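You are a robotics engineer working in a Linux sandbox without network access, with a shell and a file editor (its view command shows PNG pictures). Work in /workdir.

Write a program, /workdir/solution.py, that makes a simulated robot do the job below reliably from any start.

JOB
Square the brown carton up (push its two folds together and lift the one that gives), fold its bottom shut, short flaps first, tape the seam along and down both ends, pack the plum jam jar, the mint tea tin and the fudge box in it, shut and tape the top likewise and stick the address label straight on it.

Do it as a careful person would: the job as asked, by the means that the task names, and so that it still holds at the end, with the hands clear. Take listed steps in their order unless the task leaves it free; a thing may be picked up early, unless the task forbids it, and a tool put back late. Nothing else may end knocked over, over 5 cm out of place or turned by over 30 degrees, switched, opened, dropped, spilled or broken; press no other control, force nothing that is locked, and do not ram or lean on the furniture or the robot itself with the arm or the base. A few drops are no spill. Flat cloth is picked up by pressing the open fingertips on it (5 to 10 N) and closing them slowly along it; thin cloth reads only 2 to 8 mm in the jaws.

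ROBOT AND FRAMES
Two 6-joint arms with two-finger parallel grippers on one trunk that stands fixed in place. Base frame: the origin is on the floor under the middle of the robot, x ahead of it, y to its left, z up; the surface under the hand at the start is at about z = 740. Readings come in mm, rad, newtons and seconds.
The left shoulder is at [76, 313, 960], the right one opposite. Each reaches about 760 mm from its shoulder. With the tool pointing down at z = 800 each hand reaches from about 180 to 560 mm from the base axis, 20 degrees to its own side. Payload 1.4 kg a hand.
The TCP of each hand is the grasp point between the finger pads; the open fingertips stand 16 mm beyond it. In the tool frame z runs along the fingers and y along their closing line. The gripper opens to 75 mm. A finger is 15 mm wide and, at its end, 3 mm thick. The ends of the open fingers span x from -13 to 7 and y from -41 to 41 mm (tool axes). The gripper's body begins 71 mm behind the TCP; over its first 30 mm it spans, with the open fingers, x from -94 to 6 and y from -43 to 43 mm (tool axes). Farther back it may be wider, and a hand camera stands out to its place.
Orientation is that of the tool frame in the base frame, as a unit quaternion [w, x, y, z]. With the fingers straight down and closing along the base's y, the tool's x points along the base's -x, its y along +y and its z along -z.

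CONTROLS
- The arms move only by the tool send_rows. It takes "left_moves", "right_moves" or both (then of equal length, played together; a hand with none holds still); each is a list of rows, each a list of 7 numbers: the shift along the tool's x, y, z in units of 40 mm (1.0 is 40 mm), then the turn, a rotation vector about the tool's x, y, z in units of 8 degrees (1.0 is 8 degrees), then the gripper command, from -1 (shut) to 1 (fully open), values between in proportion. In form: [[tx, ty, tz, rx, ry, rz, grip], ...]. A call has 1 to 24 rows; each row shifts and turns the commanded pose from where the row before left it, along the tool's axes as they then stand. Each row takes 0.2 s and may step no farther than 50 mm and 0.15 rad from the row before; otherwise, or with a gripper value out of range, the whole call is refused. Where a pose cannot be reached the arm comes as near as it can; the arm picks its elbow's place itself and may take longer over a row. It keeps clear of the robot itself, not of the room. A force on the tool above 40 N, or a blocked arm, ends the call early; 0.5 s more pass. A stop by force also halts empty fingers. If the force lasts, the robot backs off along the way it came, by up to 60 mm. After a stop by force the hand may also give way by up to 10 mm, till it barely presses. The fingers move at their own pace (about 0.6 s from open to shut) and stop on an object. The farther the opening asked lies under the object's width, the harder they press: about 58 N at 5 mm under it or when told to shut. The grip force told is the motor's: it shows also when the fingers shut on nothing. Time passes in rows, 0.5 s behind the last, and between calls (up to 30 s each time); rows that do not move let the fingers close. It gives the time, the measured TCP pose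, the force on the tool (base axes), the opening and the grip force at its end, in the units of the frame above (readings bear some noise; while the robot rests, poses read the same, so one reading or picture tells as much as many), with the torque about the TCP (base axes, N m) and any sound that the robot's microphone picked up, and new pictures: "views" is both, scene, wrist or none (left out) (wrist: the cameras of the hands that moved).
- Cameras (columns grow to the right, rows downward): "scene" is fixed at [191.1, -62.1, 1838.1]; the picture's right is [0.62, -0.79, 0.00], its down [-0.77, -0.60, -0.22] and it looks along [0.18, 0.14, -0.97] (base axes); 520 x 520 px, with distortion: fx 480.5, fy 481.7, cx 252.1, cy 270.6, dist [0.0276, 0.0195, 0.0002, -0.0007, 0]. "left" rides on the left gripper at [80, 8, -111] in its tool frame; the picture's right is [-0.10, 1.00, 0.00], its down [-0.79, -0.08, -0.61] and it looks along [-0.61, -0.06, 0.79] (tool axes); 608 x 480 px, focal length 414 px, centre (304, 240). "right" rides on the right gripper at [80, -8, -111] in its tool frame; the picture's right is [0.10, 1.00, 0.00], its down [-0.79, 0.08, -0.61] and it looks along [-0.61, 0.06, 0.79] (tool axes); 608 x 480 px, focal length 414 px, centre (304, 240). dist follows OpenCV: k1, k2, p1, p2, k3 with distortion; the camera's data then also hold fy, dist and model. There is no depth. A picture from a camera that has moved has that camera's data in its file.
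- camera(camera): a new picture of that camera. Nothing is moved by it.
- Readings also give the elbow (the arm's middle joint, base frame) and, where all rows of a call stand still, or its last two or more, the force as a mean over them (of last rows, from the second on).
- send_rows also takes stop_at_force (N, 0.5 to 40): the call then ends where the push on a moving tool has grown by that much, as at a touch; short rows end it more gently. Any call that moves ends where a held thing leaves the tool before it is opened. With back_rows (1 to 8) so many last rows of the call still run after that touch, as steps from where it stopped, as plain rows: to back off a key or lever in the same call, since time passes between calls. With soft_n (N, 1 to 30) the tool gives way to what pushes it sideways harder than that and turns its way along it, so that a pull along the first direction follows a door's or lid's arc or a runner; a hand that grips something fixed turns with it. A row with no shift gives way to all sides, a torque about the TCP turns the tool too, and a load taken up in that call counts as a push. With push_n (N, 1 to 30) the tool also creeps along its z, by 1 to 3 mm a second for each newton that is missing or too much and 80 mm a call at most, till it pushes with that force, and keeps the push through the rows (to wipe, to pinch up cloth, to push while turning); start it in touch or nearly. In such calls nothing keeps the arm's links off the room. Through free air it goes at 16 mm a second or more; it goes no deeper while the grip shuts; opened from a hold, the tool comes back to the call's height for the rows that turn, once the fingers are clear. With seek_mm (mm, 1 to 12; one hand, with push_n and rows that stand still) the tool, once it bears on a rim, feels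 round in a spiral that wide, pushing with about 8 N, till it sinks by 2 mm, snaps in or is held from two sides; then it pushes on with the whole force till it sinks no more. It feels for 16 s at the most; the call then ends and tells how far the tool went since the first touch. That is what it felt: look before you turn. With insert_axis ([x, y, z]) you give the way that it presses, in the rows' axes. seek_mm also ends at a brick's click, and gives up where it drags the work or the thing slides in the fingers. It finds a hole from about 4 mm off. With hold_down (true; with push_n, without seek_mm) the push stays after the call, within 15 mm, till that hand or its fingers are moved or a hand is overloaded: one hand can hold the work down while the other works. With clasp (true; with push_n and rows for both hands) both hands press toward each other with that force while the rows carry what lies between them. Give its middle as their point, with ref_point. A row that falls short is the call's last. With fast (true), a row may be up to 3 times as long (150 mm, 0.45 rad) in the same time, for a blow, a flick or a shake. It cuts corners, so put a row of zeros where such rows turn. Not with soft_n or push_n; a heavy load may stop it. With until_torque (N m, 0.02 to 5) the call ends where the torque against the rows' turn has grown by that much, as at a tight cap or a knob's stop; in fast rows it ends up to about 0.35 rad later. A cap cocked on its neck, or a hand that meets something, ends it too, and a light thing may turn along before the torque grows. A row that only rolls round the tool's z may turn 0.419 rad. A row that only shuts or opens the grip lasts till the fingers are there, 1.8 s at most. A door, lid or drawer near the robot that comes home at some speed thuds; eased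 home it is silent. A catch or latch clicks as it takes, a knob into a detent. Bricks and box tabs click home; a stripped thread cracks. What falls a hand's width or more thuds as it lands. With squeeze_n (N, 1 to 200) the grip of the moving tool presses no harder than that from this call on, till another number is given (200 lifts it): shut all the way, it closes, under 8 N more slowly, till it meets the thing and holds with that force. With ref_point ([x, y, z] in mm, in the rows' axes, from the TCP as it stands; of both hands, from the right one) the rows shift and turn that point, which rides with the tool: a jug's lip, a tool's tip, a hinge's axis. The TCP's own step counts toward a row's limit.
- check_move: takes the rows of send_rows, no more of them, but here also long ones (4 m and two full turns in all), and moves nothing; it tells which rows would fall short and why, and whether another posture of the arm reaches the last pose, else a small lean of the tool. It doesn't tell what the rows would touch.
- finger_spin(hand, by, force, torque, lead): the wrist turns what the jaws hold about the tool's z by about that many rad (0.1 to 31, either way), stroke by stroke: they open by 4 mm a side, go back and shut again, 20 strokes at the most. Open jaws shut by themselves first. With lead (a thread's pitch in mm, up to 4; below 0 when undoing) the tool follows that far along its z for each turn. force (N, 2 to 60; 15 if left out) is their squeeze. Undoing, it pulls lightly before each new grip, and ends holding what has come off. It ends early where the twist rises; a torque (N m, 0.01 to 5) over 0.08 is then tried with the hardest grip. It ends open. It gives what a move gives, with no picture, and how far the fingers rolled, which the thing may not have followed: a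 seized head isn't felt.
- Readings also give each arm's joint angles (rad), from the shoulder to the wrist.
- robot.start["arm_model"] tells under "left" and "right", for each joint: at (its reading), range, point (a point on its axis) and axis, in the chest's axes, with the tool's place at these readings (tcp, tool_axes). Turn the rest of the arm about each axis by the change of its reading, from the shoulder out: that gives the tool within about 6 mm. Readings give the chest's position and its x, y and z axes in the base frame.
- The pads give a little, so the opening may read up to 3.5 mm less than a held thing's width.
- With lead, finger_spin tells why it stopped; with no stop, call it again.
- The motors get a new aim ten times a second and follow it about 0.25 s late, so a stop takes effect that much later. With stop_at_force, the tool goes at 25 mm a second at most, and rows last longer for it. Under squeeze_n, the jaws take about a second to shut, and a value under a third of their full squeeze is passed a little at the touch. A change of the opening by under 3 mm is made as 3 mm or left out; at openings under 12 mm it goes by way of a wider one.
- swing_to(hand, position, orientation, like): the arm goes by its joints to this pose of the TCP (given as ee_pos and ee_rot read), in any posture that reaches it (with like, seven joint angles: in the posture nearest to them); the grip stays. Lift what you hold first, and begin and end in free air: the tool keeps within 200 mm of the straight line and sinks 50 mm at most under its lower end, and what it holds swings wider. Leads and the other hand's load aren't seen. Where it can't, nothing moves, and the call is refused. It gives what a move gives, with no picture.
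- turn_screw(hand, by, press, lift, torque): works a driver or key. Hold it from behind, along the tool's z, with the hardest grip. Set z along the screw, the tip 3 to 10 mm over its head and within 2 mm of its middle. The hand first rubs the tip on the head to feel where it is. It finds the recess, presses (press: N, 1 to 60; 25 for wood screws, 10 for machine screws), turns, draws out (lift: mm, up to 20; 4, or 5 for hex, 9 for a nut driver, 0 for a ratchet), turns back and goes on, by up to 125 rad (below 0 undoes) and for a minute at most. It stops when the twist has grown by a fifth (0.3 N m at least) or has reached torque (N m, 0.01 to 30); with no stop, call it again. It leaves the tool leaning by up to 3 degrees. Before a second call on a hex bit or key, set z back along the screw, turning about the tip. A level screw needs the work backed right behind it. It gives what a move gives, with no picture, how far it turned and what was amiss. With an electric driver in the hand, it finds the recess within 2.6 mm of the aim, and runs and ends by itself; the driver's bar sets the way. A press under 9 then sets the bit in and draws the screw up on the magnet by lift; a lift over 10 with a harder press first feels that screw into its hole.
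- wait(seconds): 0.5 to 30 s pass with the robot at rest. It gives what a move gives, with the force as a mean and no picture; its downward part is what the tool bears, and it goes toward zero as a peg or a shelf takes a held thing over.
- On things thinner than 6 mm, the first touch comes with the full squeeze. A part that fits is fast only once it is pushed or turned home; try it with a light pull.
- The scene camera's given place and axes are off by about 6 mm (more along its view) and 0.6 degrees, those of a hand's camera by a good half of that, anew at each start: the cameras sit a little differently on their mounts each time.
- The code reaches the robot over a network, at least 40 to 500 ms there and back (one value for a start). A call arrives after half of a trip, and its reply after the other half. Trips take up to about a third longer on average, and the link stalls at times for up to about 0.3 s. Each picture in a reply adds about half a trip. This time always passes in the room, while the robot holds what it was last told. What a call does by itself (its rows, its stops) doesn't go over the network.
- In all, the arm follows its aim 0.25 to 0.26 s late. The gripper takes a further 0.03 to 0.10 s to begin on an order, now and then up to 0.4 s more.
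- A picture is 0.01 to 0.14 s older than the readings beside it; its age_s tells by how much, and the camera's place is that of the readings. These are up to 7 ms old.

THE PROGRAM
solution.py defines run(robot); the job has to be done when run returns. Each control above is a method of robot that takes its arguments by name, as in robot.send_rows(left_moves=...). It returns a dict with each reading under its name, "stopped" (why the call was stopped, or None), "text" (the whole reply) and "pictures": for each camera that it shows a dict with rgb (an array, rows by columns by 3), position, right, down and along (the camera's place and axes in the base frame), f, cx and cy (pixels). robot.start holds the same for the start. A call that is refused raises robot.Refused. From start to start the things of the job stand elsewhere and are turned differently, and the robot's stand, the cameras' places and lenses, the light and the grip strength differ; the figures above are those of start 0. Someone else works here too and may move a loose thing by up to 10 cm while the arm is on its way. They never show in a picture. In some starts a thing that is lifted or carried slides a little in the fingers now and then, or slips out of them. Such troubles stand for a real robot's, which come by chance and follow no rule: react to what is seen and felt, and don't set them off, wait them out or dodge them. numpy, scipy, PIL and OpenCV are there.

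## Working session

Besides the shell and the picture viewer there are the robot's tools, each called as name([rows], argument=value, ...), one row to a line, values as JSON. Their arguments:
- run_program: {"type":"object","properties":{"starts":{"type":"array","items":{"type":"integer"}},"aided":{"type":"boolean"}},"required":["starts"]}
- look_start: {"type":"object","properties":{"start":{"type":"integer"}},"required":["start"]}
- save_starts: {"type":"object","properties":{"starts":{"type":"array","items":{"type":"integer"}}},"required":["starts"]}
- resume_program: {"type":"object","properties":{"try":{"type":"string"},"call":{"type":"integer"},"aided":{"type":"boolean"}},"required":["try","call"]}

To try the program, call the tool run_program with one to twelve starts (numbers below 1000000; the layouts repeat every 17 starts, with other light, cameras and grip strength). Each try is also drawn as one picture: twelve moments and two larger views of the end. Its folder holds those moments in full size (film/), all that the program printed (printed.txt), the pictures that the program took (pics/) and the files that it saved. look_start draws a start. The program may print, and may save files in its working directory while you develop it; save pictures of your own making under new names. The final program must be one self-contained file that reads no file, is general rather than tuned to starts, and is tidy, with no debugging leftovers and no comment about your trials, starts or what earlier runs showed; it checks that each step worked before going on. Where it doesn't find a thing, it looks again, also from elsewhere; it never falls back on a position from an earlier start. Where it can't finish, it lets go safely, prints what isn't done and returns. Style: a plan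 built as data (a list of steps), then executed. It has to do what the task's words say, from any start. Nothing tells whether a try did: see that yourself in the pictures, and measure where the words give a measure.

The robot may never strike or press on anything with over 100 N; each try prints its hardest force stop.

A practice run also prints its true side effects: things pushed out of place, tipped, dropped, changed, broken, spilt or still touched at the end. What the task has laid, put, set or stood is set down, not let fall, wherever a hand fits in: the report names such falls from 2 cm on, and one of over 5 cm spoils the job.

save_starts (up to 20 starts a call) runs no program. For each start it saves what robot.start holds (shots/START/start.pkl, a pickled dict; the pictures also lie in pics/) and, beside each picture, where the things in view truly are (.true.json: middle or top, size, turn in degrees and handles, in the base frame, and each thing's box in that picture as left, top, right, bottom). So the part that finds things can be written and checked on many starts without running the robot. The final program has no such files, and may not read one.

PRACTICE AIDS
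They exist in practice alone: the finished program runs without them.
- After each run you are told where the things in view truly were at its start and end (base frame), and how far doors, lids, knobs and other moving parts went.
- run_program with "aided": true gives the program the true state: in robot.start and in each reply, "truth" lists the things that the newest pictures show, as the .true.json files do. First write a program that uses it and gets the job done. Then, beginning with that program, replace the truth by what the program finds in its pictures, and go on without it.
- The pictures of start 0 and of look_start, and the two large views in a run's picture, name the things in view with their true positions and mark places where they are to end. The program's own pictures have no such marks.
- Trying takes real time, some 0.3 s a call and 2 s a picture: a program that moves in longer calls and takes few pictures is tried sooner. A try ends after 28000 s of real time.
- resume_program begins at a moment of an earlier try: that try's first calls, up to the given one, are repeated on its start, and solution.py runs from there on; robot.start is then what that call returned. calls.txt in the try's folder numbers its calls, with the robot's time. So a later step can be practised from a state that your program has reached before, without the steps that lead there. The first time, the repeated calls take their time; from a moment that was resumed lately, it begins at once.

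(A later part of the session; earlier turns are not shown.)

```bash
cd /workdir && wc -l src/*.py && ls runs 2>/dev/null | tail -5; ls
```

```text
   345 src/arm.py
   203 src/body.py
   120 src/calib.py
    59 src/cam.py
    47 src/carton.py
   146 src/find.py
    94 src/fit.py
   212 src/flaps.py
   127 src/gun.py
   280 src/job.py
   227 src/kin.py
    68 src/label.py
   176 src/pack.py
    92 src/see.py
   177 src/square.py
    44 src/survey.py
   121 src/tape.py
   130 src/turn.py
   205 src/watch.py
  2873 total
100_start197
100_start199
100_start201
100_start202
100_start203
__pycache__
exp
old
pics
runs
shots
solution.py
src
start0
tools
```

```bash
cd /workdir && cat src/job.py src/arm.py
```

```text
# ---------------------------------------------------------------- the job

class Job(Body):
    """The robot, and what it has seen of the things and done with them."""

    def __init__(self, robot):
        super().__init__(robot)
        self.places, self.kinds, self.dropped, self.taping_places = {}, dict(KINDS), set(), {}
        self.goods = {goods.name: goods for goods in goods_to_pack()}
        self.points = self.carton = self.seen = self.seen_at = self.gun_home = self.label = self.trouble = self.left = None
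        self.gun_in_hand, self.strip_laid = GUN_AS_TAKEN, False

    def level(self, name, place):
        """The height that a thing stands at: the tray's floor or the table."""
        if name in self.goods and "tray" in self.places:
            return TABLE + 4 * np.all(abs(apply(inv(self.frame("tray")), vec(*place[:2], 0))[:2]) < (95, 80))
        return TABLE

    def frame(self, name):
        return flat(*self.places[name], self.level(name, self.places[name])) @ self.kinds[name].rest

    def put(self, name, place):
        self.places[name] = place
        F = self.frame(name)
        if name == "table":
            self.table = np.float32(apply(F, TABLE_OUTLINE)[:, :2])
        else:
            self.things[name] = [Balls(placed(lying_gun(place), GUN_BALLS))] if name == "gun" else KINDS[name].shapes(F)
        if name == "feeder":
            self.things["label"] = [Box(F @ pose(LABEL_OUTLINE.mean(0)), (*LABEL, 8))]

    def lose(self, arm):
        """What has slipped from a hand is taken to lie under it till it is seen."""
        if arm.holds in self.goods or arm.holds == "gun":
            self.dropped.add(arm.holds)
            self.put(arm.holds, vec(*arm.tip[:2], self.places[arm.holds][2]))
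        arm.unload()

    def expect(self, carton):
        self.carton, self.things["carton"] = carton, carton.shapes()

    def back_off(self, hand):
        """Withdraw a hand from whatever it has come near to."""
        arm = self.arms[hand]
        if not arm.holds and self.room(hand, arm.q, arm.width) < 15:
            ways = unit(np.array([Z, -arm.pose[:3, 2], Z - arm.pose[:3, 2]]))
            q = ik(hand, shifted(arm.pose, ways[:, None] * vec(15, 30, 45)[:, None]))
            room = self.room(hand, q, arm.width).sum(1) - 999 * (margin(q).min(1) < 0)
            self.move(step=10, **{hand: shifted(arm.pose, 45 * ways[room.argmax()])})


def places_near(wish, *ranges):
    return nearest(grid(*ranges).T, wish, (1, 1, 2.5))


def plan_squaring(job, place, drifts=((10, 5, 0), (4, 10, -2))):
    """All that is done to the lying carton; it creeps a little meanwhile."""
    if job.carton.shear < LOOSE:
        plan_loosening(job, lying(place, 2))
    plan_pushing(job, lying(place + (6, 0, 0), 12))
    for drift in drifts:
        plan_setting(job, lying(place + drift, 50))
    plan_standing_up(job, lying(place + (4, 8, -5), 92), (place[0], 50, -10))


def lies_well(job):
    return can(plan_squaring, job, job.carton.base(), [(6, 6, 0)])


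def spare(job, plan, *args):
    """How much reach and room a plan has to spare; 0 is plenty."""
    job.worth = 0
    return job.worth if can(plan, job, *args) else -np.inf


def draw_carton_near(job):
    def plan(place):
        plan_slide(job, job.carton, place)
        plan_squaring(job, place)

    def roomy(place):
        return can(job.need_room, lying(place, 2).shapes() + lying(place, FULLY_BENT).shapes(), 4)

    here = spare(job, plan_squaring, job.carton.base())
    if here < -7:
        places = places_near((485, 45, -12), range(380, 516, 15), range(-40, 185, 11), range(-36, 21, 8))
        place = job.best_place(filter(roomy, places), plan, 16)
        if spare(job, plan_squaring, place) > here + 1.5:
            slide(job, place)


def make_loose(job):
    if job.carton.shear < LOOSE:
        loosen(job)


def shut(place, below):
    return Carton(upright(place, below), 90, [48, 90, 48, 90] + [90 * below] * 4)


def taping_places(job, below):
    """Where the carton is best taped, standing on its open flaps or on its bottom; a good place has good ones round it."""
    if below not in job.taping_places:
        axes = range(395, 546, 15), range(-30, 96, 25), range(-32, 1, 6)
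        places = grid(*axes).T
        worths = np.maximum([spare(job, plan_gun_run, shut(place, below)) for place in places], -5)
        around = uniform_filter(worths.reshape([len(axis) for axis in axes]), 3, mode="nearest").ravel() - worths
        hopes = worths + around / 2 - norm((places - (470, 20, -15)) / (400, 150, 25))
        first = np.argsort(-hopes)[:16]
        worths = around[first] / 2 + [spare(job, plan_taping, shut(place, below)) for place in places[first]]
        job.taping_places[below] = places[first[np.argsort(-worths)]][:np.isfinite(worths).sum()]
    return job.taping_places[below]


def stand_carton_up(job):
    places = [*taping_places(job, False)[:6], *places_near((430, 40, -10), range(390, 481, 30), range(10, 101, 30), (-20, 0, 20))]
    stand_up(job, job.best_place(places, lambda place: plan_standing_up(job, job.carton, place), 3))


def bring_to_gun(job):
    places, here = taping_places(job, job.carton.taped), spare(job, plan_taping, job.carton)
    if here < -2 and len(places) and spare(job, plan_taping, shut(places[0], job.carton.taped)) > here + 1:
        shift_carton(job, places, CARTON_WEIGHT + sum(goods.weight for goods in job.goods.values() if goods.packed))


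def packing_places(job):
    def plan(job, place):
        carton = Carton(upright(place, True), 90, [0] * 4 + [90] * 4)
        job.need_room(carton.shapes(), 15)
        for goods in job.goods.values():
            job.best_of(lambda hand, grasp: plan_put_in(job, hand, goods, carton, grasp), itertools.product(HANDS, goods.grasps), 1)

    places = [*taping_places(job, True)[:6], *places_near((450, 30, -15), range(410, 491, 20), (10, 30, 50), (-20, -10))]
    return list(itertools.islice((place for place in places if can(plan, job, place)), 8))


def make_way(job):
    if job.carton.flaps[[0, 2]].max() > 4.5:
        spread_long_flaps(job)


def fold_short_flap(job, k):
    if not can(fold_flap, job, k):
        see_carton(job)
        spread_long_flaps(job)
        see_carton(job)
        fold_flap(job, k)


def fold_second_long_flap(job):
    k, held = sorted((0, 2), key=lambda k: job.carton.flaps[k])
    if can(plan_long_flap, job, job.carton, held, [k]):
        fold_long_flap(job, held, [k])
    else:
        fold_flap(job, k)


def tape(job):
    """After a pass that fails the gun is laid down, to be grasped anew."""
    try:
        if not job.holder("gun"):
            take_gun(job)
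        tape_seam(job)
    except Failed:
        if job.holder("gun"):
            attempt(job, "lay the tape gun down", put_gun_down)
        raise


def stick_label(job):
    if not job.holder("label"):
        peel_label(job)
    lay_label(job)
    press_label(job)


def clear_hands(job):
    for hand in HANDS * 3:
        if not can(job.park, hand):
            can(job.back_off, hand)


Step = collections.namedtuple("Step", "what do look done", defaults=(None, None))
TRIES = 7


def closing(end):
    """The steps that shut and tape the end of the carton that is up."""
    return [
        Step(f"fold the {end}'s near short flap", lambda job: fold_short_flap(job, 3), see_carton, lambda job: job.carton.flaps[3] > 35),
        Step(f"crease the {end}'s near short flap", lambda job: crease_flap(job, 3), see_carton, lambda job: job.carton.flaps[3] > 72),
        Step(f"fold the {end}'s far short flap", lambda job: fold_short_flap(job, 1), see_carton, lambda job: job.carton.flaps[1] > 35),
        Step(f"fold the {end}'s first long flap", lambda job: fold_long_flap(job, 1, (0, 2)), see_carton,
             lambda job: job.carton.flaps[[0, 2]].max() > 35 and job.carton.flaps[1] > 72),
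        Step(f"fold the {end}'s second long flap", fold_second_long_flap, see_carton, lambda job: job.carton.flaps[[0, 2]].min() > 35),
        Step(f"bring the {end} within the tape gun's reach", bring_to_gun, see_carton, lambda job: can(plan_taping, job, job.carton)),
        Step(f"tape the {end}", tape, see_tape, lambda job: job.strip_laid),
        Step("lay the tape gun down", put_gun_down, None, lambda job: not job.holder("gun")),
    ]


PLAN = [
    Step("look round", survey),
    Step("find the things", find_things),
    Step("draw the flat carton within reach", draw_carton_near, see_carton, lies_well),
    Step("lift the fold that gives", make_loose, see_carton, lambda job: job.carton.shear > 35 or job.carton.shear >= LOOSE and lies_well(job)),
    Step("push the folds together", push_folds, see_carton, lambda job: job.carton.shear > 35),
    Step("set the carton square", set_square, see_carton, lambda job: job.carton.shear > 76),
    Step("stand the carton bottom up", stand_carton_up, see_carton, lambda job: job.carton.T[2, 2] > 0.9),
    *closing("bottom"),
    Step("turn the carton on its end", lambda job: turn_on_end(job, packing_places(job)), see_carton, lambda job: job.carton.T[2, 2] < 0.5),
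    Step("turn the carton open end up", lambda job: turn_open_end_up(job, packing_places(job)), see_carton, lambda job: job.carton.taped),
    Step("spread flaps that lean in", make_way, see_carton, lambda job: True),
    *[Step(f"pack the {name}", lambda job, name=name: pack(job, name), see_carton, lambda job, name=name: job.goods[name].packed)
      for name in (FUDGE, JAR, TIN)],
    *closing("top"),
    Step("put the tape gun back", put_gun_back, lambda job: find(job, "gun"), gun_is_home),
    Step("stick the label on", stick_label),
    Step("take the hands away", clear_hands, see_carton),
]


def attempt(job, what, action):
    """Gives what went wrong, if anything did."""
    try:
        action(job)
    except (Failed, job.robot.Refused) as error:
        print(f"trouble as I {what}: {error}")
        for hand in HANDS:
            with contextlib.suppress(Failed, job.robot.Refused):
                job.back_off(hand)
        return str(error)
    return None


def works(job, step):
    """Try a step and look at the outcome; one with no check has worked when nothing went wrong in it."""
    job.trouble = attempt(job, step.what, step.do)
    if step.look and all(attempt(job, "look at the work", step.look) for _ in range(2)):
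        raise Failed("I cannot see how the work stands")
    return step.done(job) if step.done else not job.trouble


def carry_out(job, steps):
    """Do each step till it is seen to have worked; where a failure has undone the steps before, go back to them."""
    n, failures = 0, collections.Counter()
    while n < len(steps):
        job.left = steps[n:]
        if works(job, steps[n]):
            n += 1
            continue
        failures[n] += 1
        if failures[n] == TRIES:
            raise Failed(job.trouble or "it did not work")
        while n and steps[n - 1].done and not steps[n - 1].done(job):
            n -= 1


def leave_off(job):
    """Set down what the hands hold and take them away."""
    for hand in HANDS:
        held = job.arms[hand].holds
        if held in job.goods:
            attempt(job, "set the goods back", lambda job: set_back(job, hand, job.goods[held]))
        elif held:
            attempt(job, f"put the {held} down", put_gun_down if held == "gun" else lay_label)
    if job.gun_home is not None and not job.holder("gun") and not gun_is_home(job):
        attempt(job, "put the tape gun back", put_gun_back)
    attempt(job, "take the hands away", clear_hands)


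def run(robot):
    job = Job(robot)
    try:
        carry_out(job, PLAN)
        print("The carton is packed, taped and labelled.")
    except Failed as error:
        leave_off(job)
        print(f"I could not {job.left[0].what}: {error}. Not done: {'; '.join(step.what for step in job.left)}.")

# ---------------------------------------------------------------- moving the arms

FRICTION_LAG = np.radians([0.25, 0.55, 0.54, 0.45, 0.42, 0.32])
ROWS_PER_CALL = 24
CAMERA_PLACE = vec(80, 0, -111)
SIGHT_ANGLE = 21.0
PARKED = vec(-0.52, -0.6, 2.0, 1.15, 0.87, -1.5)


class Arm:
    """One arm. Its aim and pose are true ones; its command is in terms of the motors' readings."""

    def __init__(self, hand, reply):
        self.hand = hand
        self.offset = np.zeros(6)
        self.mount = np.eye(4)
        self.trim = np.zeros(6)
        self.opening = OPEN
        self.unload()
        self.read(reply)
        self.halt()

    def unload(self):
        self.holds, self.load, self.weight = None, NOTHING, (0.0, np.zeros(3))

    def read(self, reply):
        self.reading = np.array(reply[self.hand + "_joint angles"])[[0, 1, 3, 4, 5, 6]]
        self.width = reply[self.hand + "_grip_width"]

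    def halt(self):
        """After a stop the command is about where the arm stands."""
        self.command, self.aim, self.unsure = fk(self.hand, self.reading), self.pose, True
        self.heading = np.zeros(6)

    def recalibrate(self, offset, mount, shift):
        aim, command = ik(self.hand, self.aim) - self.offset, ik(self.hand, self.command)
        self.offset, self.mount, BASE_SHIFT[self.hand] = offset, mount, shift
        self.aim, self.command = fk(self.hand, aim + offset), fk(self.hand, command)

    @property
    def q(self):
        return self.reading + self.offset

    @property
    def pose(self):
        return fk(self.hand, self.q)

    @property
    def tip(self):
        return apply(self.pose, TIP)

    def balls(self):
        return body(self.hand, self.q, self.width, self.load)

    def effort(self, point=TIP):
        """The force that the arm exerts at a point of the tool, from how far it trails its aim."""
        arms = np.array([torques(self.hand, self.q, f, apply(self.pose, point)) for f in np.eye(3)]).T
        weight = 1 / (STIFFNESS * FRICTION_LAG)
        lag = ik(self.hand, self.aim) - self.q
        return np.linalg.lstsq(arms * weight[:, None], lag * STIFFNESS * weight, rcond=None)[0]

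    def weigh(self):
        weight, middle = self.weight
        self.weight = weight + np.clip(self.effort(middle)[2], -weight / 2, weight / 2), middle

    def learn(self, share):
        """In free air, take a share of what the joints fall short into the coming commands."""
        short = ik(self.hand, self.aim) - self.q
        if np.abs(short).max() < 0.06:
            self.trim = np.clip(self.trim + share * short, -0.06, 0.06)

    def rows(self, aims, openings):
        """The rows that lead through the aims, leaning against the joints' friction."""
        rows = []
        for T, self.opening in zip(aims, openings):
            q = ik(self.hand, T)
            self.heading = np.clip(self.heading + (q - ik(self.hand, self.aim)) / 0.0015, -1, 1)
            sag = torques(self.hand, q, self.weight[0] * Z, apply(T, self.weight[1])) / STIFFNESS
            order = q - self.offset + self.heading * FRICTION_LAG + self.trim + sag
            command = fk(self.hand, np.clip(order, LOW + 0.01, HIGH - 0.01))
            command = blend(self.command, command, 1 / max(*(gap(self.command, command) / vec(49, 8.5)), 1))
            D = inv(self.command) @ command
            rows.append([*(D[:3, 3] / 40).tolist(), *(rotvec(D[:3, :3]) / 8).tolist(), 2 * self.opening / OPEN - 1])
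            self.command, self.aim = command, T
        return rows


class Body:
    """Both arms, the cameras, and what is known to stand in the way."""

    def __init__(self, robot):
        self.robot = robot
        self.arms = {h: Arm(h, robot.start) for h in HANDS}
        self.things = {"table": [TABLETOP]}
        self.rng = np.random.default_rng(0)
        self.worth, self.moves, self.sounds = 0.0, 0, []
        self.tints, self.scene_error = {}, np.eye(4)

    def call(self, name, **args):
        reply = getattr(self.robot, name)(**args)
        self.moves += name != "camera"
        self.sounds += re.findall(r"\w+", reply.get("heard") or "")
        if "left_joint angles" in reply:
            for arm in self.arms.values():
                arm.read(reply)
        return reply

    def shapes(self, but=()):
        return TRUNK + [s for name, parts in self.things.items() if name not in but for s in parts]

    def move(self, step=25.0, turn=6.0, hold=0, opening=None, ramp=False, squeeze=None, **paths):
        """Lead one hand or both straight through their poses; with ramp the opening changes in step with them."""
        paths = {h: np.reshape(p, (-1, 4, 4)) for h, p in paths.items()}
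        aims = {h: [self.arms[h].aim] for h in paths}
        for k in range(len(next(iter(paths.values())))):
            n = int(max(np.max(gap(aims[h][-1], paths[h][k]) / vec(step, turn)) for h in paths) - 1e-3) + 1
            for h in paths:
                aims[h] += [blend(aims[h][-1], paths[h][k], i / n) for i in range(1, n + 1)]
        openings = {}
        for h in paths:
            shares = np.minimum(np.arange(1, len(aims[h]) + hold) / (len(aims[h]) - 1 if ramp else 1), 1)
            openings[h] = self.arms[h].opening + shares * (0 if opening is None else opening - self.arms[h].opening)
            aims[h] = aims[h][1:] + aims[h][-1:] * hold
            if margin(ik(h, np.array(aims[h]))).min() < -0.1:
                raise Failed(f"the {h} arm cannot reach")
        extra = {"squeeze_n": squeeze} if squeeze else {}
        done = 0
        while done < len(aims[h]):
            rows = {h + "_moves": self.arms[h].rows(aims[h][done:done + ROWS_PER_CALL], openings[h][done:].tolist()) for h in paths}
            reply, played = self.call("send_rows", **rows, **extra), ROWS_PER_CALL
            if reply["stopped"] or opening is None and "out of reach" in reply["text"]:
                for h in paths:
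                    self.arms[h].halt()
                slipped = re.search(r"row (\d+).*left the tool", reply["stopped"] or "")
                if not slipped:
                    raise Failed(reply["stopped"] or "the arm fell short of its way")
                for arm in (self.arms[h] for h in paths if self.arms[h].holds):
                    what = arm.holds
                    self.lose(arm)
                    raise Failed(f"the {what} slipped out of the fingers")
                played = int(slipped[1])
            done += played

    def grasp(self, hand, narrowest, widest, what, away, squeeze=200):
        """Shut the hand on a thing of a known width; having missed it, open and go away."""
        arm, opening = self.arms[hand], self.arms[hand].opening
        if not (can(self.grip, hand, 0, squeeze) and narrowest < arm.width < widest):
            self.release(hand, opening, away)
            raise Failed(f"the fingers missed the {what}")
        arm.holds = what
        self.things.pop(what, None)

    def holder(self, what):
        return next((hand for hand in HANDS if self.arms[hand].holds == what), None)

    def grip(self, hand, opening, squeeze=200):
        arm, before = self.arms[hand], np.inf
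        self.move(opening=opening, squeeze=squeeze, hold=1, **{hand: arm.aim})
        while squeeze < 200 and arm.width < before - 1:
            before = arm.width
            self.call("wait", seconds=0.5)
        return arm.width

    def release(self, hand, opening, *away):
        """Open the hand and withdraw it. Opening under load shifts the command, so it is set anew afterwards."""
        arm = self.arms[hand]
        arm.unload()
        self.move(hold=1, **{hand: arm.aim})
        self.grip(hand, opening)
        self.move(step=20, **{hand: away})
        self.swing(hand, ik(hand, arm.aim))

    def ease(self, **goals):
        """In free air, go in stages, each of which makes up for what the one before fell short."""
        starts = {h: self.arms[h].aim for h in goals}
        for share in (0.45, 0.75, 1):
            self.move(step=10, hold=1, **{h: blend(starts[h], T, share) for h, T in goals.items()})
            for h in goals:
                self.arms[h].learn(0.7)

    def swing(self, hand, q):
        """Go by the joints, which also makes the command exactly known."""
        arm = self.arms[hand]
        order = np.clip(q - arm.offset, LOW + 0.05, HIGH - 0.05)
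        T = fk(hand, order)
        self.call("swing_to", hand=hand, position=(T[:3, 3] - BASE_SHIFT[hand]).tolist(),
                  like=np.insert(order, 2, 0).tolist(),
                  orientation=np.roll(Rotation.from_matrix(T[:3, :3]).as_quat(), 1).tolist())
        arm.command, arm.aim, arm.unsure = T, fk(hand, order + arm.offset), False

    def room(self, hand, q, opening, but=(), touching=(), holding=(), load=None, other=None, near=(), avoid=()):
        """The clearance of postures from the things, the other arm and the shapes to avoid.

        The fingers may be holding some things, and their tips touching some things and the shapes in near.
        """
        balls = body(hand, q, opening, self.arms[hand].load if load is None else load)
        shapes = [*self.shapes((*but, *touching, *holding)), *avoid]
        arms = [] if "arm" in but else [Balls(bulky(self.arms[OTHER[hand]].balls() if other is None else other))]
        lean = balls[..., N_TIP:, :].copy()
        lean[..., :N_FINGER - N_TIP, 3] -= 9
        return np.min([clearance(balls, shapes), clearance(bulky(balls), arms),
                       clearance(lean, [*near, *(s for n in touching for s in self.things[n])]),
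                       clearance(balls[..., N_FINGER:, :], [s for n in holding for s in self.things[n]])], 0)

    def travel(self, hand, T, opening=None, but=(), step=40.0):
        """Go to a pose by a free way."""
        arm = self.arms[hand]
        widths = {arm.width, arm.width if opening is None else opening}
        start = ik(hand, arm.aim)
        path = find_path(start, ik(hand, T),
                         lambda q: np.min([self.room(hand, q, w, but) for w in widths], 0) - 18, self.rng)
        q = np.vstack([between(a, b, 0.02)[1:] for a, b in zip(path, path[1:])])
        poses, aims = fk(hand, q), [arm.aim]
        for A, B in zip(poses, poses[1:]):
            if np.max(gap(aims[-1], B) / vec(step, step / 6)) > 1:
                aims.append(A)
        self.move(step=42, turn=7, hold=1, opening=opening, **{hand: aims[1:] + [T]})
        if not arm.unsure:
            arm.learn(0.6)
        elif self.room(hand, arm.q, arm.width) > 15:
            self.swing(hand, ik(hand, T))

    def look(self, camera):
        """A picture of a hand's camera or of the scene's, placed where the camera truly is."""
        view = View(self.call("camera", camera=camera)["pictures"][camera])
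        view.tint = self.tints.get(camera)
        if camera in HANDS:
            arm = self.arms[camera]
            view.hand, view.reading = camera, arm.reading
            view.held = inv(shifted(fk(camera, arm.reading), -BASE_SHIFT[camera])) @ view.T
            view.T = arm.pose @ view.held @ arm.mount
            view.mask_jaws(arm.width)
        else:
            view.T = self.scene_error @ view.T
            view.mask_points(apply(CHEST.T, LATTICE * CHEST.half))
        for hand in set(HANDS) - {camera}:
            view.mask_balls(body(hand, self.arms[hand].q, self.arms[hand].width))
        return view

    def choose(self, hand, paths, opening, cost=0.0, want=15.0, also=(), avoid=(), others=(), push=None, **how):
        """Of the paths (options by poses) the one that the arm does with most to spare, and its worth.

        The worth is 0 less the cost where there is plenty of reach and room, and under -5 where either is lacking.
        For each pose, also may list shapes that only the fingertips are to touch, avoid those that nothing is to,
        and others where the other arm is then.
        The aims that make the hand push with a force have to keep off the robot itself, too.
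        """
        q = ik(hand, paths)
        reach = margin(q - self.arms[hand].offset).min(-1)
        hope = np.minimum(reach, 0.3) / 0.3 - 1 - cost - 10 * (reach < 0.09)
        order, best = np.argsort(-hope), (None, -5.01)
        for part in np.array_split(order, len(order) // 250 + 1):
            worth = hope[part]
            for k in np.argsort(np.arange(q.shape[1])[::-1] % 3, kind="stable"):
                part, worth = part[worth > best[1]], worth[worth > best[1]]
                if len(part):
                    then = {name: values[k] for name, values in dict(near=also, avoid=avoid, other=others).items() if values}
                    room = self.room(hand, q[part, k], opening, **how, **then)
                    worth = np.minimum(worth, hope[part] + 2 * np.minimum(room, want) / want - 2 - 5 * (room < 0))
            if len(part) and push is not None:
                aims = ik(hand, loaded(hand, paths[part], push))
                worth -= 6 * ((clearance(body(hand, aims, opening), TRUNK) < 8) | (margin(aims) < 0)).any(1)
            if len(part):
                best = max(best, (part[worth.argmax()], worth.max()), key=lambda option: option[1])
        return best

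    def best(self, hand, paths, *args, **how):
        k, worth = self.choose(hand, paths, *args, **how) if len(paths) else (None, -9)
        if worth < -5:
            raise Failed(f"no room or reach for the {hand} hand")
        self.worth += worth
        return paths[k]

    def best_of(self, plan, options, enough=None):
        """Of the plans that can be made for the options (or of the first so many), the one with most to spare."""
        before, rated = self.worth, []
        for option in options:
            self.worth = before
            with contextlib.suppress(Failed):
                made = plan(*option)
                rated.append((self.worth, made))
            if len(rated) == enough:
                break
        if not rated:
            raise Failed("no room or reach for the hands")
        self.worth, made = max(rated, key=lambda option: option[0])
        return made

    def best_place(self, places, plan, enough=12):
        return self.best_of(lambda *place: (plan(vec(*place)), vec(*place)), places, enough)[1]

    def feel_down(self, **poses):
        """Set the fingertips down from above their poses; gives the poses at the height where they landed."""
        self.ease(**{h: shifted(T, 8 * Z) for h, T in poses.items()})
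        self.move(step=4, hold=1, **{h: [T, loaded(h, shifted(T, -2 * Z), -2.5 * Z, TOE)] for h, T in poses.items()})
        return {h: shifted(T, Z * (apply(self.arms[h].pose, TOE) - apply(T, TOE))) for h, T in poses.items()}

    def look_at(self, hand, target, distance, yaw=None, dip=55.0, roll=0.0, but=()):
        """A picture of the target from about that far, looking along yaw and down by dip."""
        opening = self.arms[hand].opening if self.arms[hand].holds else OPEN
        if yaw is None:
            yaw = bearing(target - arm_base(hand))
        far, turn, tilt, twist = grid((0.85, 1, 1.2), range(-60, 61, 15), range(-24, 25, 12), range(-60, 61, 30))
        R = down(yaw + turn, 90 - dip - tilt, roll + twist) @ ry(SIGHT_ANGLE)
        sight = down(yaw + turn, 90 - dip - tilt)[:, :, 2]
        eye = target - sight * (distance * far)[:, None]
        poses = pose(eye - R @ CAMERA_PLACE, R)
        line = np.linspace(eye, target, 8, axis=1)[:, :-1]
        hidden = clearance(np.insert(line, 3, 50, -1), [Balls(self.arms[OTHER[hand]].balls())]) < 0
        cost = np.abs(turn) / 90 + np.abs(tilt) / 50 + np.abs(twist) / 100 + 2 * np.abs(far - 1) + 2 * hidden
        T, = self.best(hand, poses[:, None], opening, cost, want=35, but=but)
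        self.travel(hand, T, opening, but)
        return self.look(hand)

    def park(self, hand):
        """Take a hand out of the way, to where its camera still sees the work."""
        if np.abs(self.arms[hand].q - PARKED).max() > 0.06 or self.arms[hand].opening:
            self.travel(hand, fk(hand, PARKED), 0)

    def reach(self, poses, opening):
        """Bring both hands to their poses, first the one whose way is free."""
        openings = opening if isinstance(opening, dict) else dict.fromkeys(poses, opening)
        try:
            for hand, T in poses.items():
                self.travel(hand, T, openings[hand])
        except Blocked:
            self.park(list(poses)[-1])
            for hand, T in poses.items():
                self.travel(hand, T, openings[hand])

    def need_room(self, boxes, spare, weight=1.0):
        points = np.vstack([apply(b.T, LATTICE * b.half) for b in boxes])
        room = clearance(np.c_[points, np.zeros(len(points))], self.shapes(("table", "carton")))
        if room < spare:
            raise Failed("no room for the carton")
        self.worth += weight * (min(room, 40) / 40 - 1)

    def on_table(self, points):
        """How far inside the table's edge the points lie."""
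        return np.array([cv2.pointPolygonTest(self.table, (p[0], p[1]), True) for p in points])

    def need_table(self, *points):
        if self.on_table(points).min() < 12:
            raise Failed("too near the table's edge")
```

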